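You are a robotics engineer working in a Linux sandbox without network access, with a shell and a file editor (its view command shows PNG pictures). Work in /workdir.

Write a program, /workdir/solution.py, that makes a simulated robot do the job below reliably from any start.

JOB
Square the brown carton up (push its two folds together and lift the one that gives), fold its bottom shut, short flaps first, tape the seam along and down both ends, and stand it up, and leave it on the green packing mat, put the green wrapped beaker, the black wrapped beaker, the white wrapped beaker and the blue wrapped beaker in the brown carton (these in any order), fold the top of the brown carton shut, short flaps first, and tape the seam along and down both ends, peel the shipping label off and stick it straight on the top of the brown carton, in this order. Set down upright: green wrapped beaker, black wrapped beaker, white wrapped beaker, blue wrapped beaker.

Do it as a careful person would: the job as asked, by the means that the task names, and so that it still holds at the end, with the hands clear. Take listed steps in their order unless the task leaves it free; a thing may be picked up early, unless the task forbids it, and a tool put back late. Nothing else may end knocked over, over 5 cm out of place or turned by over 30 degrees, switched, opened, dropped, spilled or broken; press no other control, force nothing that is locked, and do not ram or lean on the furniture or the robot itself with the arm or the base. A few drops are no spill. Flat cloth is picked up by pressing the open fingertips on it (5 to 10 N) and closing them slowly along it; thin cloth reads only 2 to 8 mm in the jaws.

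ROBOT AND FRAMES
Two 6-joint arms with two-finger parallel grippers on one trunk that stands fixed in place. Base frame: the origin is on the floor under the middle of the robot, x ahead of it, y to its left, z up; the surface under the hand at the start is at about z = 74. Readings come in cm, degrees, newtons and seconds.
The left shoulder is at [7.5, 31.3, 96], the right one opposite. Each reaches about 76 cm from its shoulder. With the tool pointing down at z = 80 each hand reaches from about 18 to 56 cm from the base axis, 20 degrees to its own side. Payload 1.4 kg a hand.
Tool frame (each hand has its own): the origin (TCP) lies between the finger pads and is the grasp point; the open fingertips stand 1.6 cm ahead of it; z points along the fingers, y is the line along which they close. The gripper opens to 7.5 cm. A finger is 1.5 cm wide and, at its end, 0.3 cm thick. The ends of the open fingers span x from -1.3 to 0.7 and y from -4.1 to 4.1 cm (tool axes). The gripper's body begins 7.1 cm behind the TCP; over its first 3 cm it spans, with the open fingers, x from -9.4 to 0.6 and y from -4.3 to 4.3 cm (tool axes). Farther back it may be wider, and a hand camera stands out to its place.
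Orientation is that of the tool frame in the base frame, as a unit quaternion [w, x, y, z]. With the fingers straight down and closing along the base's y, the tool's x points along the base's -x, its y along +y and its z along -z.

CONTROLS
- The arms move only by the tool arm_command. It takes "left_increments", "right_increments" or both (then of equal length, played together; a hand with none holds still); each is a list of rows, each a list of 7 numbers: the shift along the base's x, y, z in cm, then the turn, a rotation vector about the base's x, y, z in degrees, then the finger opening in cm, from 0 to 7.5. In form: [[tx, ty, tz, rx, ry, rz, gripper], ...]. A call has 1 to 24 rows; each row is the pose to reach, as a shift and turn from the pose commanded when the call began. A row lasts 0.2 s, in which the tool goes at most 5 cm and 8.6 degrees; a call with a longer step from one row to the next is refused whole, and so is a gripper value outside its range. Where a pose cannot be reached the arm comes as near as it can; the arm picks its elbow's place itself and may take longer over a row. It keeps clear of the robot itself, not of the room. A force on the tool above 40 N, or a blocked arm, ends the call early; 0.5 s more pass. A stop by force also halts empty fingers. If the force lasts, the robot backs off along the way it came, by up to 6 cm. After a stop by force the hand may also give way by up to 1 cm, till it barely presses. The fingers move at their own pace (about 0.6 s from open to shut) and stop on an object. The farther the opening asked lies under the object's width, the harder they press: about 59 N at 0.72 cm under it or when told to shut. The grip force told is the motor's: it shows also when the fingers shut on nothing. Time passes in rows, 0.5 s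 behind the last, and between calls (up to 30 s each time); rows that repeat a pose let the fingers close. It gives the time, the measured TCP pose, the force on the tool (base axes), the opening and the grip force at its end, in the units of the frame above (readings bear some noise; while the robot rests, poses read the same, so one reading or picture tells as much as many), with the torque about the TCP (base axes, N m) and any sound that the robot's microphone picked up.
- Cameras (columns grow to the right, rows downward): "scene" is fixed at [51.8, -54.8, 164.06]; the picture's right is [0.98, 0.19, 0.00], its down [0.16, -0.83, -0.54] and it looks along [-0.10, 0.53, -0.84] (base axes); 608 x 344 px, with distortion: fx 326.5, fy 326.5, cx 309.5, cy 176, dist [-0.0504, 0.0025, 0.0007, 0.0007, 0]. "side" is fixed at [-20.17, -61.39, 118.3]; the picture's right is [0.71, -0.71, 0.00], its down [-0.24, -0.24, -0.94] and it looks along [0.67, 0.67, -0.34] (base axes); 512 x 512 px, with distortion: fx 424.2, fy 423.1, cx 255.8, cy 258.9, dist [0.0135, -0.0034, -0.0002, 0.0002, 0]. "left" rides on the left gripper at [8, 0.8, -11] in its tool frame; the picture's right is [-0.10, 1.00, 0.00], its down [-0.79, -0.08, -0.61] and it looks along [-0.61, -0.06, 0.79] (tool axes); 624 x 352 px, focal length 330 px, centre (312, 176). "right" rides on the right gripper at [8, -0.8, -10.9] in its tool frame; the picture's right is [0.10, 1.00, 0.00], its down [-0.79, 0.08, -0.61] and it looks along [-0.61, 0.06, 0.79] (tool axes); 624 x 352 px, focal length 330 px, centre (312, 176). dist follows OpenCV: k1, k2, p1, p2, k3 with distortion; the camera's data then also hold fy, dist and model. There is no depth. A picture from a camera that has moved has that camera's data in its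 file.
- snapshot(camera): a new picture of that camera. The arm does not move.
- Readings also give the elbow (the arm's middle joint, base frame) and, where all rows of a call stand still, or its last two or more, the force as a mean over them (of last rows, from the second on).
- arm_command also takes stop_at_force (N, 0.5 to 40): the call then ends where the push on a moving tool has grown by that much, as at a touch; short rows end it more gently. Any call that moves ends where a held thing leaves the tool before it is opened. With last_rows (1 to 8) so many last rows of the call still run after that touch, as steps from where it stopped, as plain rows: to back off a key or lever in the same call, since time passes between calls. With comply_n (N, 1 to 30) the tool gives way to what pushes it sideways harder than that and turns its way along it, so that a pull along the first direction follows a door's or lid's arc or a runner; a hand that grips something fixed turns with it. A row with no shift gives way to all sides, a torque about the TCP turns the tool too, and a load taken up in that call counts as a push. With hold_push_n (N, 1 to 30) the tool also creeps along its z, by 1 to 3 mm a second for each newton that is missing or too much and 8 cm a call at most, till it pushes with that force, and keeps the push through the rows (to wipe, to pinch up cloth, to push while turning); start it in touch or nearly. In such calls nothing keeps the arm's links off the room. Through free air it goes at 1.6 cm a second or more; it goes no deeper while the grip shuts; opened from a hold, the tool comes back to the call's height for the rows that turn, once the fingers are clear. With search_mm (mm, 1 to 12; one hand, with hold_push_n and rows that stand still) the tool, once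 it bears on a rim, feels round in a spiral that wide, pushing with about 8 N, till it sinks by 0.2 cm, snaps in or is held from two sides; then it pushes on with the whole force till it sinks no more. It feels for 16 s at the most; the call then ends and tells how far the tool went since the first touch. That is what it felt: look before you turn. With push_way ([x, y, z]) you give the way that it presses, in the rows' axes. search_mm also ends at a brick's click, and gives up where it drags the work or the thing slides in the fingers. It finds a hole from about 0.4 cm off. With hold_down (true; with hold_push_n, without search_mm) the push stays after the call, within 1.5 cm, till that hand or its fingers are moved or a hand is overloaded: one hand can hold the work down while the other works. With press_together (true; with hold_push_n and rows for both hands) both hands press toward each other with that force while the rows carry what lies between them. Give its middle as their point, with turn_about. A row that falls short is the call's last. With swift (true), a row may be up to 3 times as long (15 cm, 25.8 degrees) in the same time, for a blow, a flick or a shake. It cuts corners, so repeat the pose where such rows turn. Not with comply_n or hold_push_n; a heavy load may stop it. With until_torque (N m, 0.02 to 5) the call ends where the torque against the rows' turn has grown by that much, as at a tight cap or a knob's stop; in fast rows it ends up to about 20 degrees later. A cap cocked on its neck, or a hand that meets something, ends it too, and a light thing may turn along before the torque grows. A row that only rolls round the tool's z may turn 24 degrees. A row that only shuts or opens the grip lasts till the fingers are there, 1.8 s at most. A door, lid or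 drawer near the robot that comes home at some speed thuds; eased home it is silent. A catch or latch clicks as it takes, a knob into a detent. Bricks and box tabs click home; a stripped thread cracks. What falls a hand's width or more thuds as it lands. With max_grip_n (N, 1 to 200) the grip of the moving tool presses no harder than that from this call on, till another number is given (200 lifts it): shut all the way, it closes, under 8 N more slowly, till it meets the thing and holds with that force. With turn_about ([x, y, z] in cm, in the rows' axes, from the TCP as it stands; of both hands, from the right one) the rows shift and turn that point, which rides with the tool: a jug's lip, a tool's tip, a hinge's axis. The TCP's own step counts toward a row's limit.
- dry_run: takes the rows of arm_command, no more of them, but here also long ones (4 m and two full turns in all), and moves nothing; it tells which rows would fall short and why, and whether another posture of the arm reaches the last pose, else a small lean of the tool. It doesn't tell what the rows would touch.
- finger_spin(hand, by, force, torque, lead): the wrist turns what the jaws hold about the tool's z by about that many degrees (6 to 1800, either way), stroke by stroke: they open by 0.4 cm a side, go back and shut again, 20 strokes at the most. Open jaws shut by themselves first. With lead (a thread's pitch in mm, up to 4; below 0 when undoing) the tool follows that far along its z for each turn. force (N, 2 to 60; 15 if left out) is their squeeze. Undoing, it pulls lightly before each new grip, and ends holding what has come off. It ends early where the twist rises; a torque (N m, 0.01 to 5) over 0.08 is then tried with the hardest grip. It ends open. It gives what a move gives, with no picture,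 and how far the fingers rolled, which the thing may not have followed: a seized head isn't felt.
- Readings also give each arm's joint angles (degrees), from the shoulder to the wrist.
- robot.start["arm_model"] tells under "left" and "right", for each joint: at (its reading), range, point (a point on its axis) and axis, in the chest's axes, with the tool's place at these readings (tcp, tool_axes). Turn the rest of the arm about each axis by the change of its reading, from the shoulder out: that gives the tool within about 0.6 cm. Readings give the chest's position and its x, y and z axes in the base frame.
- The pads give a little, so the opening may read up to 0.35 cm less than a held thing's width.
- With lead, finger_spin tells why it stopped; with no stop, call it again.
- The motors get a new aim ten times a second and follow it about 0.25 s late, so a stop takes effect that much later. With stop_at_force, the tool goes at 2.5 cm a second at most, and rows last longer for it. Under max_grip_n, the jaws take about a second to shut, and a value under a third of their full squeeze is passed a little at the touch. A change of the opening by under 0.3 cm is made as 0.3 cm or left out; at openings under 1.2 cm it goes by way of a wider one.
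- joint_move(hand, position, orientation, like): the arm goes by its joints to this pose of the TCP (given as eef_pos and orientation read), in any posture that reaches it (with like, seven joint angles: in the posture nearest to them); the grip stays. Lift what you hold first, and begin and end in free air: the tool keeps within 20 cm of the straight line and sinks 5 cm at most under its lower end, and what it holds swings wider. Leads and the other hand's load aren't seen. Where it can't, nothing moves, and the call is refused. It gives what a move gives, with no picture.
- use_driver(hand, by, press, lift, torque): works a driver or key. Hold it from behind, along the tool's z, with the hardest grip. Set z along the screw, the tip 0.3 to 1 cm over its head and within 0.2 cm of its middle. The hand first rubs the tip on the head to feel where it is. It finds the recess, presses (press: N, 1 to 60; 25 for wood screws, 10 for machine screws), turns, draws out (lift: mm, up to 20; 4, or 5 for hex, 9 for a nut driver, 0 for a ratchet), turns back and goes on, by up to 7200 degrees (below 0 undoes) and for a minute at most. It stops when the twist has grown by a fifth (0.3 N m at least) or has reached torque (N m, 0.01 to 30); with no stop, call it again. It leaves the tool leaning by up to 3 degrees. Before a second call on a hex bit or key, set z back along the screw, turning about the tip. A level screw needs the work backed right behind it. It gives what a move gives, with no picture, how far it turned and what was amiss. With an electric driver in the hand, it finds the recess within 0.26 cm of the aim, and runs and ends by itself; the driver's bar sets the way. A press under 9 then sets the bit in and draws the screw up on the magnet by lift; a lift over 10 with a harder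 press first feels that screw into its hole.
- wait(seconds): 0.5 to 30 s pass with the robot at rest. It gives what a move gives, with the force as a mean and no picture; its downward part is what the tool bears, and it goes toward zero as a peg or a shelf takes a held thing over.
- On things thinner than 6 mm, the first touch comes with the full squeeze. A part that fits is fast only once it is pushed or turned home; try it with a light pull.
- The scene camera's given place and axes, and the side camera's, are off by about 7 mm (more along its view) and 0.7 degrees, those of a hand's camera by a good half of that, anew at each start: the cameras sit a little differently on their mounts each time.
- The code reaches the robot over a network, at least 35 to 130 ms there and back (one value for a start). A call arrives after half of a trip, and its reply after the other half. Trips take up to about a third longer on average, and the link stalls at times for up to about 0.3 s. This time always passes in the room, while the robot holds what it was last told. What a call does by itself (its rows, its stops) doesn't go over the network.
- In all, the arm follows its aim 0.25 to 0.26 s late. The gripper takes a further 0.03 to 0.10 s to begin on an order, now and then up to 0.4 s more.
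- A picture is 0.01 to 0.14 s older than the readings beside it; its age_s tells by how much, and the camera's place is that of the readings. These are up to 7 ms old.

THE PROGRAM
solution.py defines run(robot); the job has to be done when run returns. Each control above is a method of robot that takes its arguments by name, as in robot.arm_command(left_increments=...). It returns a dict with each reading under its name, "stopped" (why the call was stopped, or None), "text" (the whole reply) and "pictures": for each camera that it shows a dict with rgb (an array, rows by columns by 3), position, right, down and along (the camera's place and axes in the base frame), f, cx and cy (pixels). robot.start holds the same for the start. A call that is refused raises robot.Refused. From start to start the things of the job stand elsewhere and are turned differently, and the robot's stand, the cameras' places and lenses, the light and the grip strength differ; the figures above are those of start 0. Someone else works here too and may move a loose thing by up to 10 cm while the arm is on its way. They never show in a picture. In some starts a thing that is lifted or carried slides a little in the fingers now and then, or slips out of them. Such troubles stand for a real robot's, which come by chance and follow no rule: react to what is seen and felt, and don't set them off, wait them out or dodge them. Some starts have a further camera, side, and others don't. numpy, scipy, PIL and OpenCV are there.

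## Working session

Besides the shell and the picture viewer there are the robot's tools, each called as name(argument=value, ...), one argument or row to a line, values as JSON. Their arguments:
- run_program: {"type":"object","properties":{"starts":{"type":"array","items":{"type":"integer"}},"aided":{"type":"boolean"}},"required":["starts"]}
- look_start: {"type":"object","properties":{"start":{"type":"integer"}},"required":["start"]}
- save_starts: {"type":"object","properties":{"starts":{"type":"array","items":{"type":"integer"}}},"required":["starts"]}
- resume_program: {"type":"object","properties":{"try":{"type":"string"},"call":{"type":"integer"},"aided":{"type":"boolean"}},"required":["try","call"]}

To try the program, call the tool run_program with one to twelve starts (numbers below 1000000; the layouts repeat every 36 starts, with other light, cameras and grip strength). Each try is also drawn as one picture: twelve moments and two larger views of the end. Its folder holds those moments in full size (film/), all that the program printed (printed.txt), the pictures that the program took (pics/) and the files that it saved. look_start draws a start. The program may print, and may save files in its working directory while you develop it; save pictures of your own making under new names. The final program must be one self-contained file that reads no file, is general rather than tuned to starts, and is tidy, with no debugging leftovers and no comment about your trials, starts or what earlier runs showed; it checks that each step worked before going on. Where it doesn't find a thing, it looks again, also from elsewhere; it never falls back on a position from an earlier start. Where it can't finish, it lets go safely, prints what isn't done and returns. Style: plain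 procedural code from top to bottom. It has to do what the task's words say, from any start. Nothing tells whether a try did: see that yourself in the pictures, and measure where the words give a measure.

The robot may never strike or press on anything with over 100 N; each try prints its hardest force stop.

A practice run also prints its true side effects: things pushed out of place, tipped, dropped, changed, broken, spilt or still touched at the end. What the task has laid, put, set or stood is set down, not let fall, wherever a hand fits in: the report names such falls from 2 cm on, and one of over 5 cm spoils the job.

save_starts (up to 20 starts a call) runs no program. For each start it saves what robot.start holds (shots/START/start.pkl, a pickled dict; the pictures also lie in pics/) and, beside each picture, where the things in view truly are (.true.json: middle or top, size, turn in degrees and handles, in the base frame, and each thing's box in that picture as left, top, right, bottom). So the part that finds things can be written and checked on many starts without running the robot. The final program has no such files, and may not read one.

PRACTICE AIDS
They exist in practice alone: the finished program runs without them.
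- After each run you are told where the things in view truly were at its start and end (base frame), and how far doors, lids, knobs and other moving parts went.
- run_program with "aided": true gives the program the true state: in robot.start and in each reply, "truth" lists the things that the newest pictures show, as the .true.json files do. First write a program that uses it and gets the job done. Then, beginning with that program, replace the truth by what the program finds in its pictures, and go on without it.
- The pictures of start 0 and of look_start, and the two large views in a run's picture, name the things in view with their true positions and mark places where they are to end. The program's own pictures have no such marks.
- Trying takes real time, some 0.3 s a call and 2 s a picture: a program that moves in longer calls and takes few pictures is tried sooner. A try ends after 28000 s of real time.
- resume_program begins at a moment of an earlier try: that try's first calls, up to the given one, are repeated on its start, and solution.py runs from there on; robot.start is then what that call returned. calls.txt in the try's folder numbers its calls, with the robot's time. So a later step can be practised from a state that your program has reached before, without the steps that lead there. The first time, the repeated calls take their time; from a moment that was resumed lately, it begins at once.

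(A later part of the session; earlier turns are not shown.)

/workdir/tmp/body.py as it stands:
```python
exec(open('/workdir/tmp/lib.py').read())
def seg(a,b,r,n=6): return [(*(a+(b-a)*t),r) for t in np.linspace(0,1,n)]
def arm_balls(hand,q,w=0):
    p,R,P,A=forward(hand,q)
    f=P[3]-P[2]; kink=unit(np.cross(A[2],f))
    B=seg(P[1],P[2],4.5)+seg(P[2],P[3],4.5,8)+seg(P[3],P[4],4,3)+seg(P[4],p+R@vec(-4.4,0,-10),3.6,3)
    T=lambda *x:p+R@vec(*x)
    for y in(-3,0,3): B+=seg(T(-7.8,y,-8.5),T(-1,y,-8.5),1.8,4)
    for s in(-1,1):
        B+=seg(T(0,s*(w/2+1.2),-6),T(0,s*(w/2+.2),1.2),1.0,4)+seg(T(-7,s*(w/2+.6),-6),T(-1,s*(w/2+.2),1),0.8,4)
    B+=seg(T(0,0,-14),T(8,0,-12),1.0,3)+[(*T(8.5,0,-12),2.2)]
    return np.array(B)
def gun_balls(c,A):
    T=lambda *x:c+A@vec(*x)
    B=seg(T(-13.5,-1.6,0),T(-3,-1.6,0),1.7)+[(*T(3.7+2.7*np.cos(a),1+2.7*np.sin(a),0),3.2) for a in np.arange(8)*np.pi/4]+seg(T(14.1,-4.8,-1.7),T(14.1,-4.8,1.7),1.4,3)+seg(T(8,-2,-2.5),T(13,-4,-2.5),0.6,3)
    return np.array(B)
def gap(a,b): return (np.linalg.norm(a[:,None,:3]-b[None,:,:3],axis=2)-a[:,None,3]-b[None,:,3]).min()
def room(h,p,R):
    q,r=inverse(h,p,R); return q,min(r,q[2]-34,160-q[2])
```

```bash
cd /workdir && cat src/move.py && cat src/job.py
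```

```text
# ---------------------------------------------------------------- moving the arms

S = {}
LINK_MASS = (1.47, 0.98, 0.47, 0.4, 0.7)
FLEX = vec(0, 0.05, 0.04, 0.25, 0.1, 0)
PLAY = vec(0, 0, 0, 0.07, 0.18, 0)
STIFFNESS = vec(80, 80, 80, 10, 10, 10)
FRICTION = vec(0.15, 0.46, 0.44, 0.33, 0.3, 0.25)
TIP = vec(0.3, 0, 1.6)
HOME = vec(-25, -5, 100, 65, 90, 0)
HAND_BALLS = [(x, y, -8.5, 1.8) for x in (-7.8, -4.4, -1) for y in (-3, 0, 3)] + [(-4.4, 0, -12, 3.6), (-4.4, 0, -16.6, 4), (4, 0, -13, 1), (8.5, 0, -12, 2.2)]
PLATFORM = (vec(0, 0, 92), 0, (13, 100), 0)
ASIDE = vec(-75, -5, 100, 65, 90, 0)


class Failed(Exception):
    """A step that could not be done."""


def begin(robot):
    S["robot"], S["now"] = robot, robot.start
    S["offset"] = {h: np.zeros(6) for h in SIDE}
    S["shift"] = {h: np.zeros(3) for h in SIDE}
    S["mount"] = {h: np.zeros(6) for h in SIDE}
    S["grip"] = {h: 7.5 for h in SIDE}
    S["sent"] = {h: joints(h) for h in SIDE}
    S["holding"], S["heard"], S["unsure"] = None, set(), set()
    for key in ("goal", "push", "drag"):
        S[key] = {}
    for hand in SIDE:
        take_stock(hand)


def take_stock(hand):
    """Plans on from where the arm is, with no push."""
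    S["goal"][hand], S["push"][hand], S["drag"][hand] = joints(hand), np.zeros(6), np.zeros(6)


def joints(hand):
    return np.delete(np.array(S["now"][hand + "_joint angles"], float), 2)


def width(hand):
    return float(S["now"][hand + "_width"])


def sag(hand, q):
    """How far the gears give under the arm's weight, in degrees, beyond what the motors read."""
    p, R, P, A = forward(hand, q)
    at = np.array([(P[1] + P[2]) / 2, (P[2] + P[3]) / 2, (P[3] + P[4]) / 2, P[4] + 2 * R[:, 2], P[4] + 8 * R[:, 2]])
    torque = np.zeros(6)
    for j in range(1, 6):
        arm = (np.array(LINK_MASS)[j - 1:, None] * (at[j - 1:] - P[j])).sum(0) / 100
        torque[j] = 9.81 * (A[j][1] * arm[0] - A[j][0] * arm[1])
    return FLEX * torque + PLAY * np.tanh(torque / 0.1)


def true_pose(hand, q):
    p, R = forward(hand, q + S["offset"][hand] + sag(hand, q))[:2]
    return p + S["shift"][hand], R


def pose(hand):
    """Where the tool is."""
    return true_pose(hand, joints(hand))


def aim(hand):
    """Where the tool was last told to be."""
    return true_pose(hand, S["goal"][hand])


def tip(hand, spot=TIP):
    p, R = pose(hand)
    return p + R @ spot


def tip_at(point, R, force=(0, 0, 0), spot=TIP, opening=None):
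    """The waypoint that has a spot of the hand, the shut fingertips unless told otherwise, at a point, pushing with a force."""
    return point - R @ spot, R, np.append(force, np.cross(R @ spot, force) / 100), opening


def bearing(hand, spot=TIP):
    """The force with which a spot of the hand pushes, from how far the joints' springs are wound up."""
    p, R, P, A = forward(hand, joints(hand))
    wound = np.radians(S["sent"][hand] - FRICTION * S["drag"][hand] - joints(hand)) * STIFFNESS
    weight = 1 / (FRICTION * STIFFNESS)
    return np.linalg.lstsq(np.cross(A, p + R @ spot - P) / 100 * weight[:, None], wound * weight, rcond=None)[0]


def solve(hand, p, R):
    """Motor angles for a true pose, and the room left to the joints' ends."""
    q, room = inverse(hand, p - S["shift"][hand], R)
    q = q - S["offset"][hand]
    q = q - sag(hand, q)
    return q, min(room, np.min(q - LIMITS[:, 0]), np.min(LIMITS[:, 1] - q))


def within_limits(q):
    return np.clip(q, LIMITS[:, 0] + vec(1, 1, 22, 1, 1, 1), LIMITS[:, 1] - 1)


def reach(hand, p, R):
    """Joint angles for a pose. Where that is out of reach, the hand leans as little as it takes to bring its fingertips there."""
    q, room = solve(hand, p, R)
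    if room < 2 or q[2] < 36:
        def miss(x):
            at, axes = true_pose(hand, x)
            return np.append(at + axes @ TIP - p - R @ TIP, 0.03 * rotvec(axes @ R.T))
        low, high = within_limits(LIMITS[:, 0]) + vec(1, 1, 12, 1, 1, 1), within_limits(LIMITS[:, 1]) - 1
        fit = least_squares(miss, np.clip(q, low + 0.1, high - 0.1), bounds=(low, high), x_scale=10, max_nfev=20, xtol=1e-4)
        if np.linalg.norm(fit.fun[:3]) > 1 or np.linalg.norm(fit.fun[3:]) > 0.03 * 45:
            raise Failed("a pose is out of the %s arm's reach" % hand)
        q = fit.x
    return q


def play(tracks, most_lead=8.0, **options):
    """Runs a track of (joint angles, push, opening) on one arm or both.

    The joints are springs with friction, so each is sent beyond its goal by what the push and the friction take.
    A point that the arm falls short of is left out."""
    count = max(len(t) for t in tracks.values())
    knots = {}
    for h, t in tracks.items():
        knots[h] = [np.append(S["sent"][h], t[0][2])]
        for q, push, grip in list(t) + [t[-1]] * (count - len(t)):
            p, _, P, A = forward(h, q)
            lead = np.degrees((np.cross(p - P, push[:3]) / 100 + push[3:]) * A).sum(1) / STIFFNESS
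            lead *= min(1, most_lead / (np.linalg.norm(forward(h, q + lead)[0] - p) + 1e-6))
            before = knots[h][-1][:6] - FRICTION * S["drag"][h]
            S["drag"][h] = np.clip(S["drag"][h] + (q + lead - before) / 0.2, -1, 1)
            knots[h].append(np.append(within_limits(q + lead + FRICTION * S["drag"][h]), grip))
        S["goal"][h], S["push"][h], S["grip"][h] = t[-1]
    done = 0
    for _ in range(8):
        done += send({h: knots[h][done + 1:] for h in tracks}, options)
        if done >= count:
            break
    else:
        raise Failed("an arm cannot take its way")
    for share in (0.8, 0.6):
        if S["now"]["stopped"]:
            send({h: [np.append(S["goal"][h] + share * (knots[h][-1][:6] - S["goal"][h]), S["grip"][h])] for h in tracks}, options)


def send(knots, options):
    """Sends rows through motor angles and openings, easing in and out so that the arm does not swing. Returns how many of them it has dealt with."""
    rows, origin = {h: [np.append(S["sent"][h], knots[h][0][6])] for h in knots}, []
    for k in range(len(next(iter(knots.values())))):
        parts = 1
        while any(too_long(h, np.linspace(rows[h][-1], knots[h][k], parts + 1)) for h in knots):
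            parts += 1
        for h in knots:
            rows[h] += list(np.linspace(rows[h][-1], knots[h][k], parts + 1)[1:])
        origin += [k + 1] * parts
    for part in np.array_split(np.arange(len(origin)), -(-len(origin) // 22)):
        args = {}
        for h in rows:
            p0, R0 = forward(h, S["sent"][h])[:2]
            track = np.array([rows[h][k + 1] for k in (*part, part[-1], part[-1])])
            eased = np.vstack([S["sent"][h], S["sent"][h], track[:, :6]])
            steps = [(*forward(h, q)[:2], grip) for q, grip in zip((eased[:-2] + eased[1:-1] + eased[2:]) / 3, track[:, 6])]
            args[h + "_increments"] = [[float(v) for v in (*(p - p0), *rotvec(R @ R0.T), np.clip(grip, 0, 7.5))] for p, R, grip in steps]
            S["sent"][h] = track[-1, :6]
        reply = S["now"] = S["robot"].arm_command(**args, **options)
        S["heard"].update(re.findall(r"\b(rip|snap)\b", reply["text"]))
        if reply["stopped"] or "out of reach" in reply["text"]:
            S["sent"].update({h: joints(h) for h in rows})
            S["unsure"].update(SIDE)
            if "passed its limit" in reply["text"] or ("left the tool" in reply["text"] and S["holding"]):
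                raise Failed("a hand met something" if "passed its limit" in reply["text"] else "the %s slipped out" % S["holding"]["name"])
            row = re.search(r"row (\d+)", reply["text"])
            return origin[part[min(int(row.group(1)) if row else 99, len(part)) - 1]]
    return origin[-1]


def too_long(hand, track):
    poses = [forward(hand, q[:6])[:2] for q in track]
    return np.abs(track[1, :3] - track[0, :3]).max() > 4.5 or any(np.linalg.norm(b[0] - a[0]) > 4.5 or np.linalg.norm(rotvec(b[1] @ a[1].T)) > 8.0 for a, b in zip(poses, poses[1:]))


def follow(step=3.0, turn=7.0, grips=None, rest=0, most_lead=8.0, **paths):
    """Takes one tool or both through waypoints (place, axes[, force[, opening]]) at so many cm and degrees a row."""
    S["grip"].update(grips or {})
    last = {h: (*aim(h), S["push"][h], S["grip"][h]) for h in paths}
    tracks = {h: [] for h in paths}
    for k in range(max(len(path) for path in paths.values())):
        goals = {}
        for h, path in paths.items():
            p, R, push, grip = (*path[min(k, len(path) - 1)], None, None)[:4]
            goals[h] = (np.asarray(p, float), R, np.append([] if push is None else push, np.zeros(6))[:6], last[h][3] if grip is None else grip)
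        spins = {h: rotvec(goals[h][1] @ last[h][1].T) for h in paths}
        count = max(max(np.linalg.norm(goals[h][0] - last[h][0]) / step, np.linalg.norm(spins[h]) / turn,
                        np.linalg.norm((goals[h][2] - last[h][2])[:3]) / 3, 1) for h in paths)
        for t in np.linspace(0, 1, int(np.ceil(count - 0.01)) + 1)[1:]:
            for h in paths:
                p, push, grip = (last[h][i] + (goals[h][i] - last[h][i]) * t for i in (0, 2, 3))
                tracks[h].append((reach(h, p, from_rotvec(spins[h] * t) @ last[h][1]), push, grip))
        last = goals
    play({h: t + t[-1:] * rest for h, t in tracks.items()}, most_lead)


def go(hand, *path, grip=None, **how):
    follow(grips=None if grip is None else {hand: grip}, **{hand: path}, **how)


def moved(hand, d):
    """The waypoint that lies so far from where the tool was last told to be."""
    p, R = aim(hand)
    return p + d, R


def swing(grips=None, **goals):
    """Goes to a pose, or to joint angles, by the joints, through free air. After a stop, the arm is first told to be just where it is."""
    for hand in sorted(S["unsure"].intersection(goals)):
        now, S["sent"][hand] = S["now"], joints(hand)
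        S["now"] = S["robot"].joint_move(hand=hand, position=now[hand + "_eef_pos"], orientation=now[hand + "_orientation"], like=now[hand + "_joint angles"])
        S["unsure"].remove(hand)
    S["grip"].update(grips or {})
    play({h: [(g if len(g) == 6 else reach(h, *g[:2]), np.zeros(6), S["grip"][h])] for h, g in goals.items()})


def set_grip(force=None, **grips):
    play({h: [(S["goal"][h], S["push"][h], grip)] * 2 for h, grip in grips.items()}, **({"max_grip_n": force} if force else {}))


def pause(seconds):
    S["now"] = S["robot"].wait(seconds=seconds)


def still_held():
    held = S["holding"]
    return held["width"][0] < width(held["hand"]) < held["width"][1] or FAKE


def grip_it(force):
    """Shuts the fingers on the thing that is to be held, and checks that they have it."""
    set_grip(force, **{S["holding"]["hand"]: 0})
    if not still_held():
        raise Failed("the fingers missed the " + S["holding"]["name"])


def put_down():
    """Sets what a hand holds down at its resting place, from just above it, and draws the hand off."""
    held = S["holding"]
    hand, (p, R, load) = held["hand"], held["rest"][:3]
    go(hand, (p + 0.6 * EZ, R, load), (p, R), (p, R, -1.5 * EZ), step=0.6)
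    S["holding"] = None
    set_grip(**{hand: held["opening"]})
    go(hand, (p, R), (p + 3.5 * EZ, R), (p + 12 * EZ, R), step=2)


def stand_clear():
    """After a step that went wrong: puts down what is still held, and takes both hands up and home."""
    held = S["holding"]
    for hand in SIDE:
        take_stock(hand)
    if held and not still_held():
        S["holding"] = None
        set_grip(**{held["hand"]: held["opening"]})
    back = {h: aim(h)[0] - 2.5 * aim(h)[1][:, 2] * (not held or h != held["hand"]) for h in SIDE}
    follow(**{h: [(back[h], aim(h)[1]), (back[h] + np.clip(101 - back[h][2], 0, 22) * EZ, aim(h)[1])] for h in SIDE}, step=1.5)
    if S["holding"]:
        carry_back()
    swing(left=HOME, right=HOME)


def carry_back():
    hand, (p, R, load) = S["holding"]["hand"], S["holding"]["rest"][:3]
    play({hand: [(reach(hand, p + S["holding"].get("height", 14) * EZ, R), np.append(load, np.zeros(3))[:6], 0)]})
    go(hand, (p + 3 * EZ, R, load))
    put_down()


def attempt(step, *how):
    """Does a step and tells whether it went through. If not, the hands are clear afterwards."""
    try:
        step(*how)
        return True
    except Failed as trouble:
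        print("Hitch:", trouble)
        stand_clear()
        return False


def hand_axes(heading, forward_lean=0.0, side_lean=0.0):
    """Tool axes: fingers down with the camera behind them, leant to the left and forward, then turned to a heading."""
    return rot(EZ, heading) @ rot(EY, -forward_lean) @ rot(EX, side_lean) @ frame(-EZ, -EX)


def spare(hand, *waypoints):
    """The least room that the joints have at these waypoints, counting a stretched or folded elbow and the robot's own stand as limits."""
    return min(8 * clearance(waypoints, 0, [PLATFORM]), *[min(room, q[2] - 36, 160 - q[2]) for q, room in (solve(hand, *w[:2]) for w in waypoints)])


def best_lean(hand, path, wanted=0, least=-20, most=70):
    """The lean, as near to the wanted one as may be, with which the waypoints path(lean) are in easy reach."""
    return max(range(least, most + 1, 4), key=lambda lean: min(spare(hand, *path(lean)), 12) - abs(lean - wanted) / 8)


def gap_to(balls, things):
    """The least gap between balls (x, y, z, radius) and things, each given as the middle of its top, heading, half sides and a margin all round."""
    balls, gaps = np.array(balls, float), [99.0]
    for top, heading, half, margin in things:
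        local = (balls[:, :3] - top) @ rot(EZ, heading)
        level = np.hypot(*np.maximum(np.abs(local[:, :2]) - half, 0).T) - margin
        gaps.append((np.hypot(np.maximum(level, 0), np.maximum(local[:, 2], 0)) - balls[:, 3]).min())
    return min(gaps)


def clearance(waypoints, opening, things):
    """The least gap between things and a hand at these waypoints."""
    fingers = [(x * t, side * (opening / 2 + 0.2 + wide * t), 1.2 - 7.2 * t, 0.5 + 0.5 * t) for side in (-1, 1) for x, wide in ((0, 1), (-7, 0.4)) for t in (0, 0.3, 0.65, 1)]
    balls = np.array(HAND_BALLS + fingers)
    return gap_to(np.vstack([np.column_stack([w[0] + balls[:, :3] @ w[1].T, balls[:, 3]]) for w in waypoints]), things)


# ---------------------------------------------------------------- the job

WORK_HEADING = 48.0
TAPING_GRIP = gun_grip(-5.0, 20, True)
GRIP_HEIGHT = {"lying": 7.85, "bottom open": 12.6, "bottom half shut": 12.6, "bottom shut": 12.6, "bottom ajar": 12.6, "on its side": 7.85,
               "top open": 7.3, "top half shut": 7.3, "top ajar": 7.3, "shut": 6.0}
HINGES_BOTTOM_UP, HINGES_UPRIGHT = 17.7, 10.35


def look_round():
    """Calibrates, finds the things, and chooses spots on the mat that both arms reach."""
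    survey()
    x, y = S["mat"][:2]
    S["place"] = {"flat": vec(np.clip(44, x - 6, x + 6), y - 4, MAT_Z),
                  "turn": vec(np.clip(43, x - 6.8, x + 5), np.clip(-9, y - 4, y + 3.5), MAT_Z),
                  "work": vec(np.clip(43, x - 6.5, x + 3.5), np.clip(-9, y - 4, y + 7), MAT_Z),
                  "fill": vec(np.clip(43, x - 7, x + 5), np.clip(-17 - max(0, x - 48), y - 10, y + 4), MAT_Z),
                  "end": vec(np.clip(43, x - 5, x + 4), np.clip(-12, y - 6, y + 7), MAT_Z)}
    find_label(vec(x + 13, y + 34, LABEL_Z), 42)
    find_beakers(COLOURS)
    S["gun home"] = S["gun"] = find_gun(vec(x + 6, y - 36, GUN_Z), 5)
    find_carton(vec(x, y - 4, MAT_Z), 45, "flat", reach=15, swivel=180)


def free_spot(candidates, things):
    """The first of these spots where a beaker stands clear of things, or else the clearest."""
    return max(candidates, key=lambda p: min(gap_to([(*p, BEAKER_RADIUS)], things), 4))


def other_beakers(colour):
    return standing([foot for other, foot in S["beakers"].items() if other != colour]) + [feeder(), PLATFORM]


def move_beaker(colour, spots, things):
    """Brings a beaker to the first free one of these spots."""
    for _ in range(4):
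        hand = "left" if S["beakers"][colour][1] > -8 else "right"
        if attempt(bring_beaker, hand, colour, free_spot(spots, other_beakers(colour)), other_beakers(colour) + things):
            return
        find_beakers(list(S["beakers"]))
    raise Failed("the %s beaker could not be moved" % colour)


def in_the_way(foot):
    """Whether a beaker stands where the flat carton is to slide or the left hand is to work."""
    box, goal, turn = S["box"], S["place"]["flat"], S["place"]["turn"]
    swept = [(box["at"] + (goal - box["at"]) * t + EZ, box["heading"] * (1 - s), FLAT_HALF, 0) for t, s in ((0, 0.3), (0, 0.6), (0.3, 0.8), (0.6, 0.5), (1, 1))]
    hands = [at_left_fold(goal, 0)] + [at_end("left", c + 7.8 * EZ, 0, lean, 3) for c in (goal + 7.2 * EY, turn) for lean in (-22, 10, 40, 66)]
    return foot[1] < S["mat"][1] + 21 or gap_to([(*foot, BEAKER_RADIUS)], swept) < 1.5 or clearance(hands, 0, standing([foot])) < 2.5


def make_room():
    """Moves beakers that stand in the way."""
    x, y = S["mat"][:2]
    spots = [vec(a, b, TABLE_Z) for a in np.arange(max(29, x - 13), x + 14, 2.5) for b in np.arange(y + 26, y + 47, 2.5) if 25 < np.hypot(a - 6, b - 30) < 55]
    spots = [p for p in spots if not in_the_way(p)]
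    for colour in sorted(COLOURS, key=lambda c: -S["beakers"][c][1]):
        if in_the_way(S["beakers"][colour]):
            move_beaker(colour, sorted(spots, key=lambda p: np.linalg.norm(p - S["beakers"][colour])), [])


def square_up():
    make_room()
    goal, pushes = S["place"]["flat"], [(3, 27), (2, 32), (0, 35), (5, 33), (2, 30)]
    for _ in range(18):
        box = S["box"]
        middle, heading, u = box["at"], box["heading"], rot(EZ, box["heading"]) @ -EY
        if box["shape"] == "lying":
            if box["skew"] < 12:
                return
            attempt(square_again, middle, heading, 90 - box["skew"])
            find_carton(middle - 3 * u, heading, "flat", "lying")
        elif abs(heading) > 6 or np.linalg.norm(middle - goal) > 2:
            attempt(drag_flat, middle, heading, goal)
            find_carton((middle + goal) / 2, heading - np.clip(heading / 2, -22, 22), "flat", reach=14, swivel=42)
        elif pushes:
            attempt(push_folds, middle, heading, *pushes.pop(0))
            find_carton(middle - 5 * u, heading, "flat", "lying")
    raise Failed("the carton did not open")


def place_carton(place, goal_heading, slack=2.0, swivel=6.0):
    """Brings the carton to a place and heading, unless it is there already. Lifting it also lets skewed walls spring square."""
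    goal = S["place"][place]
    for tries in range(4):
        box = S["box"]
        off = max(np.linalg.norm(box["at"] - goal) / slack, abs(box["heading"] - goal_heading) / swivel)
        if off < 1 + tries / 3 and abs(box["skew"]) < 4 + 5 * tries:
            return
        up = GRIP_HEIGHT[box["shape"]] * EZ
        done = attempt(shift_carton, box["at"] + up, box["heading"], goal + up, goal_heading, 1.3 if S["beakers"] else 4.5)
        find_carton(*((goal, goal_heading) if done else (box["at"], box["heading"])), box["shape"])
    raise Failed("the carton could not be brought into place")


def quarter_turn(shape, after, offset=0.0, squeeze=6.0):
    """Turns the carton's near side to the top, into a shape in which the grip is so high over the mat."""
    for _ in range(3):
        if np.linalg.norm(S["box"]["at"] - S["place"]["turn"]) > 10 or abs(S["box"]["heading"]) > 15:
            place_carton("turn", 0, 3)
        box = S["box"]
        before = GRIP_HEIGHT[box["shape"]]
        attempt(turn_over, box["at"] + rot(EZ, box["heading"]) @ vec(offset, 0, before), box["heading"], before, after, S["place"]["turn"], squeeze)
        if find_carton(S["place"]["turn"], 0, shape, box["shape"], reach=16)["shape"] == shape:
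            return
    raise Failed("the carton could not be turned over")


def bring_gun(goal, slack):
    """Puts the gun at a pose on the table, unless it lies there already."""
    for _ in range(4):
        gun = S["gun"] = find_gun(S["gun"][0], rotvec(S["gun"][1])[2])
        if np.linalg.norm(gun[0] - goal[0]) < slack and np.linalg.norm(rotvec(gun[1] @ goal[1].T)) < 4 * slack:
            swing(right=HOME)
            return
        swing(left=HOME)
        if attempt(turn_gun, gun, goal):
            S["gun"] = goal
    raise Failed("the tape gun could not be put in its place")


def ready_gun():
    """Lays the gun so that the right hand can take it with its camera over the roller."""
    grip = vec(43, S["place"]["work"][1] - 39, GUN_Z)
    axes = rot(EZ, azimuth("right", grip) + 81)
    bring_gun((grip - axes @ TAPING_GRIP[0], axes), 3)


def hold_and_tape(hinges):
    box, gun = S["box"], S["gun"]
    hold_long_flaps(box["at"] + hinges * EZ, box["heading"])
    if DEBUG: look("scene"); print("held", (true_box()[0] - box["at"])[:2].round(1), round(wrap(2 * (heading_of(true_box()[1][:, 0]) - box["heading"])) / 2), end=" ")  #D
    take_gun(gun, TAPING_GRIP, gun)
    go("right", holding(lifted(gun, 2), TAPING_GRIP), holding(lifted(gun, 12), TAPING_GRIP), step=1.5, rest=3)
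    tape_seam(box["at"] + (hinges + 0.17) * EZ, box["heading"], TAPING_GRIP)
    carry_back()


def seal(hinges, near_done, ajar, shut):
    """Folds the long flaps and tapes them, till the carton is seen with tape on its seam and ends."""
    for _ in range(3):
        place_carton("work", WORK_HEADING)
        folded = attempt(fold_long_flaps, S["box"]["at"] + hinges * EZ, S["box"]["heading"], near_done)
        if find_carton(S["box"]["at"], S["box"]["heading"], ajar, S["box"]["shape"])["shape"] == ajar and folded:
            break
    for _ in range(4):
        ready_gun()
        place_carton("work", WORK_HEADING, 2.5, 4.5)
        attempt(hold_and_tape, hinges)
        find_carton(S["box"]["at"], S["box"]["heading"], shut, ajar)
        if tape_shows(hinges + 0.17):
            S["box"]["shape"] = shut
            return
    raise Failed("the tape does not hold the seam and both ends")


def fold_bottom():
    quarter_turn("bottom open", 12.6)
    ready_gun()
    for _ in range(3):
        place_carton("turn", 0, 3)
        done = attempt(fold_short_flaps, S["box"]["at"] + HINGES_BOTTOM_UP * EZ, S["box"]["heading"], (135, 135))
        if find_carton(S["box"]["at"], S["box"]["heading"], "bottom half shut", "bottom open")["shape"] == "bottom half shut" and done:
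            return
    raise Failed("the short flaps do not stay down")


def tape_bottom():
    seal(HINGES_BOTTOM_UP, False, "bottom ajar", "bottom shut")


def stand_up():
    place_carton("turn", 0, 3)
    quarter_turn("on its side", 7.85)
    quarter_turn("top open", 8.3, -3, 7)
    place_carton("fill", 0)


def fill():
    """The left hand sets each beaker down beside the carton, and the right hand lifts it in."""
    find_beakers(COLOURS)
    seats = list(SEATS)
    for _ in range(9):
        if not seats:
            break
        box = S["box"]
        spots = [vec(max(35, S["mat"][0] - 14) + a, box["at"][1] + 21 + b, TABLE_Z) for a, b in ((0, 0), (2, -1), (-1, 2), (4, 0), (-2, -1))]
        colour = min(S["beakers"], key=lambda c: np.linalg.norm(S["beakers"][c] - spots[0]))
        if np.linalg.norm(S["beakers"][colour] - spots[0]) > 2.5:
            move_beaker(colour, spots, [(box["at"] + 18 * EZ, box["heading"], (7.9, 11.4), 0)])
        if attempt(seat_beaker, colour, box["at"], box["heading"], seats[0]):
            del S["beakers"][colour], seats[0]
        else:
            find_carton(box["at"], box["heading"], "top open")
            place_carton("fill", 0, 3)
            find_beakers(list(S["beakers"]))
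    if S["beakers"]:
        raise Failed("the %s beaker could not be put in" % " and the ".join(S["beakers"]))
    find_carton(S["box"]["at"], S["box"]["heading"], "top open")


def top_flaps_in():
    top, heading = S["box"]["at"] + HINGES_UPRIGHT * EZ, S["box"]["heading"]
    fold_short_flaps(top, heading, (135, 100))
    trap_short_flap(top, heading)


def fold_top():
    for _ in range(3):
        attempt(top_flaps_in)
        if find_carton(S["box"]["at"], S["box"]["heading"], "top half shut", "top open")["shape"] == "top half shut":
            return
    raise Failed("the short flaps do not stay down")


def tape_top():
    seal(HINGES_UPRIGHT, True, "top ajar", "shut")


def label_carton():
    for _ in range(3):
        if attempt(peel_label, *find_label(S["label"][0], 34)):
            attempt(stick_label, S["box"]["at"] + (HINGES_UPRIGHT + 0.17) * EZ, S["box"]["heading"])
            find_carton(S["box"]["at"], S["box"]["heading"], "shut")
            turned = label_on_top(HINGES_UPRIGHT + 0.2)
            if turned is not None:
                if turned > 12:
                    print("The label sits %d degrees askew." % turned)
                return
    raise Failed("the label is not on the carton")


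def tidy_up():
    bring_gun(S["gun home"], 2.5)
    place_carton("end", 0)
    swing(left=HOME, right=HOME)


STAGES = ((look_round, "finding the things"), (square_up, "squaring the carton up"), (fold_bottom, "folding the bottom's short flaps"),
          (tape_bottom, "shutting and taping the bottom"), (stand_up, "standing the carton up"), (fill, "putting the beakers in"),
          (fold_top, "folding the top's short flaps"), (tape_top, "shutting and taping the top"), (label_carton, "sticking the label on"),
          (tidy_up, "putting the tape gun back and the carton straight on the mat"))
```

```bash
cd /workdir && cat src/flaps.py && cat fake.py
```

```text
# ---------------------------------------------------------------- moving the carton and folding its flaps

def shift_carton(middle, heading, goal, goal_heading, weight=1.3):
    """Takes the carton between both hands by its end walls and sets it down at another place and heading."""
    lean = {h: [best_lean(h, lambda a: [at_end(h, c, turn, a, gap) for gap in (0, 2.5)], 15, most=56) for c, turn in ((middle, heading), (goal, goal_heading))] for h in SIDE}
    squeeze = 5.7 + weight / 4

    def both(t, up=0.0, *how):
        return {h: at_end(h, middle + (goal - middle) * t + up * EZ, heading + (goal_heading - heading) * t, np.interp(t, (0, 1), lean[h]), *how) for h in SIDE}

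    swing(**both(0, 14, 5), grips={"left": 0, "right": 0})
    confirm_carton()
    together(both(0, 5, 4), both(0, 0, 2.5))
    together(both(0), both(0, 0, 0, squeeze), *[both(t, 0.8, 0, squeeze, -weight / 2) for t in np.linspace(0, 1, 5)], both(1, 0, 0, squeeze, 1), both(1), both(1, 0, 2.5), step=1, turn=3)
    together(both(1, 5, 4), both(1, 14, 5))


def flap_pair(top, heading, long):
    """Two opposite flaps, one for each hand, with the roll and the leans (flap up, flap level) that suit each arm."""
    pair = {"top": top - (not long) * rot(EZ, heading) @ vec(0.5, 0, 0.4), "heading": heading - 90 * long, "half": 7.67 if long else 11.17, "force": 6.8 if long else 3.8}
    for h in SIDE:
        suit_leans(pair, h, 0, *((4, -20) if long else (24, 24)))
    return pair


def suit_leans(pair, hand, roll, wanted, least):
    pair[hand] = (roll, *[best_lean(hand, lambda a: [pushing({**pair, hand: (roll, a, a)}, hand, angle, 6.5)], wanted, least) for angle in (0, 90)])


def on_flap(pair, hand, angle, radius):
    """A point on the outside of a hand's flap, and the way into the flap."""
    out, a = SIDE[hand] * rot(EZ, pair["heading"]) @ EY, np.radians(angle)
    normal = out * np.cos(a) + EZ * np.sin(a)
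    return pair["top"] + pair["half"] * out + radius * (EZ * np.cos(a) - out * np.sin(a)) + 0.2 * normal, -normal


def leaning(pair, hand, point):
    """The angle at which a hand's flap would touch a point."""
    hinge, inward = on_flap(pair, hand, 0, 0)
    return np.degrees(np.arctan2((point - hinge) @ inward, (point - hinge)[2]))


def pushing(pair, hand, angle, radius=5.7, force=0.0, gap=0.0):
    """The waypoint with a hand's shut fingertips on its flap; below radius 0 they are on the wall."""
    p, into = on_flap(pair, hand, angle, radius)
    axes = hand_axes(pair["heading"], np.interp(angle, (0, 90), pair[hand][1:]), -SIDE[hand] * (38 - angle / 7)) @ rot(EZ, pair[hand][0])
    return tip_at(p - gap * into, axes, force * into)


def on_both(pair, left, right, gap=0.0, up=0.0):
    return {h: (w[0] + up * EZ, *w[1:]) for h, w in (("left", pushing(pair, "left", *left, gap=gap)), ("right", pushing(pair, "right", *right, gap=gap)))}


def bracing(pair, hand, angle, radius):
    """The waypoint, for any level push on the carton, of a hand that takes it up low on its flap or on the wall."""
    def waypoint(level):
        giving = angle + level * (radius > 0)
        return pushing(pair, hand, giving, radius, level / np.cos(np.radians(giving)))
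    return waypoint


def fold_flap(pair, hand, first, last, brace):
    """Folds one flap from an angle to another, while the other hand braces the carton.

    The arms are softer than the crease, so it goes in short steps, each with the force that the last one showed to be needed."""
    other = "left" if hand == "right" else "right"
    inward = on_flap(pair, hand, 0, 0)[1]

    def both(angle, force):
        return {hand: pushing(pair, hand, angle, 5.7, force), other: brace(force * max(0, np.cos(np.radians(angle))))}

    angle, force = first + 12.0, pair["force"]
    together(both(first, 0), both(first + 6, force / 2), step=0.8)
    for _ in range(16):
        waypoints = both(angle, force)
        together(waypoints, step=0.8)
        push = waypoints[hand][2][:3]
        give = 0.03 * push + ((pose(other)[0] - aim(other)[0]) @ inward + 0.04 * push @ inward) * inward
        ahead = leaning(pair, hand, tip(hand) - give) - leaning(pair, hand, aim(hand)[0] + aim(hand)[1] @ TIP)
        mark("a%d f%.1f s%.1f" % (angle, force, angle + ahead))  #D
        if angle + ahead > min(last - 8, 72) or FAKE:
            break
        force = np.clip(force - 0.09 * np.clip(ahead, -10, 15) + (0.2 if angle < 25 else -0.2), 2.5, pair["force"] + 3.5)
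        angle = np.clip(angle + ahead + 9, 12, last)
    if last > 80:
        together(both(82, force + 1), both(90, force + 1), step=0.8)
        mark("end")  #D


def fold_short_flaps(top, heading, ends):
    """Breaks each short flap over by itself, then bends both in well past level and holds them till the creases have set."""
    pair = flap_pair(top, heading, False)
    swing(**on_both(pair, (0,), (0,), 2.5, 5.5), grips={"left": 0, "right": 0})
    confirm_carton()
    together(on_both(pair, (0, 2.5), (0,), 2.5))
    fold_flap(pair, "right", 0, 58, bracing(pair, "left", 0, 2.5))
    together(on_both(pair, (0, 2.5), (28,)), on_both(pair, (0,), (26, 2.5), 0.5), step=1.2)
    fold_flap(pair, "left", 0, 58, bracing(pair, "right", 27, 2.5))
    together(on_both(pair, (28,), (27, 2.5)), on_both(pair, (26,), (26,), 0.3),
             *[on_both(pair, (min(a, ends[0]), 5.7, 4), (min(a, ends[1]), 5.7, 4)) for a in range(45, 150, 15)], step=1)
    print("short", [round(leaning(pair, h, tip(h))) for h in SIDE])  #D
    if any(leaning(pair, h, tip(h)) < end - 18 for h, end in zip(SIDE, ends)):
        raise Failed("a short flap did not go down")
    pause(30)
    rising = [on_both(pair, (a,), (a,)) for a in range(135, 55, -15)] + [on_both(pair, (60,), (60,), 0, 9)]
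    follow(**{h: [both[h] for both in rising] for h, end in zip(SIDE, ends) if end > 120}, step=1.5)
    mark("free")  #D


def trap_short_flap(top, heading):
    """Keeps the right short flap down on the beakers while the left hand folds the near long flap over it."""
    short, ahead = flap_pair(top, heading, False), rot(EZ, heading) @ EX

    def holding_down(force, level=0.0):
        return tip_at(on_flap(short, "right", 104, 4.2)[0] + 2.2 * ahead, hand_axes(heading, 22, 48), -force * EZ - level / 2 * ahead)

    pair = {"top": top + 2 * rot(EZ, heading) @ EY, "heading": heading + 90, "half": 7.67, "force": 6.8}
    suit_leans(pair, "left", 180, -40, -68)
    go("right", holding_down(3.5), holding_down(12), step=0.8, turn=4)
    mark("down")  #D
    swing(left=on_raised(pushing(pair, "left", 0, gap=2.5), 7))
    go("left", pushing(pair, "left", 0, gap=2.5))
    fold_flap(pair, "left", 0, 56, lambda level: holding_down(12, level))
    away = (holding_down(0)[0] + rot(EZ, heading) @ vec(0, -9, 9), holding_down(0)[1])
    go("right", holding_down(0), on_raised(holding_down(0), 2), away, step=1.5)
    mark("away")  #D
    go("left", *[pushing(pair, "left", a, force=f) for a, f in ((64, 5.6), (74, 5.8), (83, 6.5), (90, 7))], step=0.8)
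    mark("level")  #D
    pause(5)
    go("left", pushing(pair, "left", 70), pushing(pair, "left", 45), on_raised(pushing(pair, "left", 30, gap=1), 9), step=1.5)
    mark("free")  #D


def on_raised(waypoint, by):
    return waypoint[0] + by * EZ, waypoint[1]


def straddling(top, heading, angle, gap=0.0, force=0.0, along=4.0, lean=40):
    """The waypoint for the left hand with a fingertip on each long flap."""
    a = np.radians(angle)
    half = min(3.6, 7.67 - 5.3 * np.sin(a))
    p = top + along * rot(EZ, heading) @ EY + ((7.67 - half) / np.tan(a) + 0.2 / np.sin(a) + gap) * EZ
    return tip_at(p, hand_axes(heading - 90, lean), -force * (EZ + 0.25 * rot(EZ, heading) @ EY), vec(0.7, 0, 1.6), 2 * half)


def fold_long_flaps(top, heading, near_done):
    """Folds each long flap down once, so that both stay half shut."""
    pair = flap_pair(top, heading, True)
    swing(**on_both(pair, (0,), (0,), 2.5, 5.5), grips={"left": 0, "right": 0})
    confirm_carton()
    if near_done:
        together(on_both(pair, (0,), (0, -1.2), 2.5))
    else:
        together(on_both(pair, (0, 2.5), (0,), 2.5))
        fold_flap(pair, "right", 0, 90, bracing(pair, "left", 0, 2.5))
        pause(5)
        together(on_both(pair, (0, 2.5), (70,)), on_both(pair, (0, 4), (45,)), on_both(pair, (0,), (20, 4), 0.5), on_both(pair, (0,), (0, -1.2), 1), step=1.5)
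    fold_flap(pair, "left", 0, 90, bracing(pair, "right", 0, -1.2))
    pause(5)
    together(on_both(pair, (70,), (0, -1.2)), on_both(pair, (45,), (0, -1.2), 0.5), on_both(pair, (45,), (0, 2), 3, 2), step=1.5)
    mark("free")  #D
    follow(left=[moved("left", 10 * EZ)], right=[moved("right", vec(-2, -8, 12))])


def hold_long_flaps(top, heading):
    """Presses both half shut long flaps down with the left hand's open fingers."""
    swing(left=straddling(top, heading, 48, 9, along=2), right=HOME, grips={"left": 7.2})
    confirm_carton(["left"])
    go("left", straddling(top, heading, 48, 4, along=2))
    go("left", *[straddling(top, heading, a, 0, f, min(4, a / 20 - 0.5)) for a, f in ((50, 0), (60, 4), (75, 8), (90, 15))], step=0.8)
    print("straddle", (pose("left")[0] - aim("left")[0])[2].round(1))  #D
    if (pose("left")[0] - aim("left")[0])[2] > 1.5:
        raise Failed("the long flaps did not go down")
# runs solution.py against a robot that just follows the rows (checks reach and crashes only); args = layouts (no state needed)
import sys,pickle,glob,os,numpy as np,base64,zlib
os.chdir('/workdir/tmp')
shot=pickle.load(open('/workdir/shots/1/start.pkl','rb')); L=pickle.load(open('/workdir/tmp/layouts.pkl','rb'))
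code=compile(open('/workdir/solution.py').read(),'solution.py','exec')
B={};exec(open('/workdir/tmp/body.py').read(),B)
CALLER=['']
def audit(G,q,w,tag,low):
    b={h:B['arm_balls'](h,q[h],w[h]) for h in q}
    def note(k,v): low[k]=min(low.get(k,99),round(float(v),1))
    H=G['S'].get('holding')
    if H and H['name']=='tape gun' and ('tape_seam' in tag or 'carry_back' in tag) and CALLER[0] in('play','swing') and 'box' in G['S']:
        p,R=G['forward']('right',q['right'])[:2]; gp,gR=G['TAPING_GRIP']; A=R@gR.T; c=p-A@gp; bx=G['S']['box']; hi=17.9 if 'bottom' in tag else 10.5
        balls=[(*(c+A@np.array(x[:3])),x[3]) for x in [(14.1,-4.8,z,1.3) for z in(-2,2)]+[(3.7+4*np.cos(a),1+4*np.sin(a),z,1.6) for a in np.arange(0,6.2,0.8) for z in(-1.5,1.5)]]
        note('gunbox '+tag,G['gap_to'](balls,[(bx['at']+hi*G['EZ'],bx['heading'],(7.9,11.4),0)])-1); note('guntab '+tag,min(b[2]-b[3] for b in balls)-74.2-2)
    note('arms '+tag,B['gap'](b['left'],b['right']))
    for h in b:
        x=b[h][14:]; note('plat '+tag+' '+h[0],(np.hypot(np.maximum(x[:,0]-13,0),np.maximum(x[:,2]-92,0))-x[:,3]).min())
        if 'bring_beaker' not in tag and 'seat_b' not in tag and 'beakers' in G['S']:
            for c in G['S']['beakers'].values(): note('beak '+tag+' '+h[0],(np.hypot(np.maximum(np.hypot(*(x[:,:2]-c[:2]).T)-2.65,0),np.maximum(x[:,2]-81.2,0))-x[:,3]).min())
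        if 'label' in G['S'] and 'peel' not in tag:
            c,a=G['S']['label']; d=(x[:,:3]-c)@G['rot'](G['EZ'],a)-[2.6,0,0]
            note('feed '+tag+' '+h[0],(np.linalg.norm(np.maximum(np.column_stack([abs(d[:,0])-6,abs(d[:,1])-6,d[:,2]]),0),axis=1)-x[:,3]).min())
for lay in [int(a) for a in sys.argv[1:]] or [None]:
    G={};exec(code,G);LOW={};AUDIT=os.environ.get('AUDIT')
    S0=pickle.loads(zlib.decompress(base64.b64decode(G['STATE']))) if G['STATE'] else {'now':shot,'sent':{h:np.delete(np.array(shot[h+'_joint angles'],float),2) for h in G['SIDE']}}
    class Fake:
        Refused=Exception
        def __init__(s):
            s.now=dict(S0['now']);s.now['text']='time rip';s.now['pictures']=shot['pictures'];s.now['stopped']=None
            s.q={h:S0['sent'][h].copy() for h in G['SIDE']};s.start=dict(s.now);s.n=0
        def arm_command(s,**kw):
            s.n+=1; Q={h:[] for h in G['SIDE']}
            for h in G['SIDE']:
                rows=kw.get(h+'_increments')
                if not rows: continue
                p0,R0=G['forward'](h,s.q[h])[:2];low=(99,0)
                for r in rows:
                    p=p0+r[:3];R=G['from_rotvec'](r[3:6])@R0
                    q,room=G['inverse'](h,p,R);low=min(low,(room,q),key=lambda x:x[0]);Q[h].append(q)
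                s.q[h]=q
                if low[0]<0.5: print('   LOW ROOM',where(),h,round(low[0]),low[1].round())
                s.now=dict(s.now);s.now[h+'_joint angles']=list(np.insert(s.q[h],2,0));s.now[h+'_eef_pos']=list(p);s.now[h+'_orientation']=G['to_quat'](R);s.now[h+'_width']=r[6]
            if AUDIT:
                import traceback; nm=[f.name for f in traceback.extract_stack()]; CALLER[0]='go' if 'follow' in nm else 'play'
                for k in range(0,max(map(len,Q.values())),2): audit(G,{h:Q[h][-1-k] if Q[h] else s.q[h] for h in Q},{h:s.now[h+'_width'] for h in Q},where(),LOW)
            return s.now
        def snapshot(s,camera): return s.now
        def wait(s,seconds): return s.now
    def where():
        import traceback; return '/'.join(f.name for f in traceback.extract_stack() if f.filename=='solution.py' and f.name not in('run','call','play','follow','go','together','swing','reach','rch','send','attempt','set_grip'))
    _r=G['reach']; bad={}
    def rch(h,p,R):
        q=_r(h,p,R); e=np.linalg.norm(G['rotvec'](G['true_pose'](h,q)[1]@R.T))
        if e>5: k=where()+' '+h[0]; bad[k]=max(bad.get(k,0),round(e))
        return q
    G['reach']=rch
    G['rp']=G['st']=G['rep']=G['quiet']=G['save']=G['dump']=lambda *a,**k:None
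    G['FAKET']=L[1 if lay is None else lay]
    if lay is not None:
        G['survey']=lambda:G['S'].update(mat=np.array([*L[lay]['green packing mat']['top'][:2],0.]))
        G['print']=lambda *a,**k:print(*a,**k) if 'FAILED' in str(a[:1]) else None
    G['FAKE']=True;G['DEBUG']=False;f=Fake();G['run'](f);print(lay,G['S']['mat'][:2],f.n,'calls; leant:',{k.replace('stage_',''):v for k,v in bad.items()})
    if AUDIT: print('   ',{k.replace('stage_',''):v for k,v in LOW.items() if v<float(AUDIT)})
```

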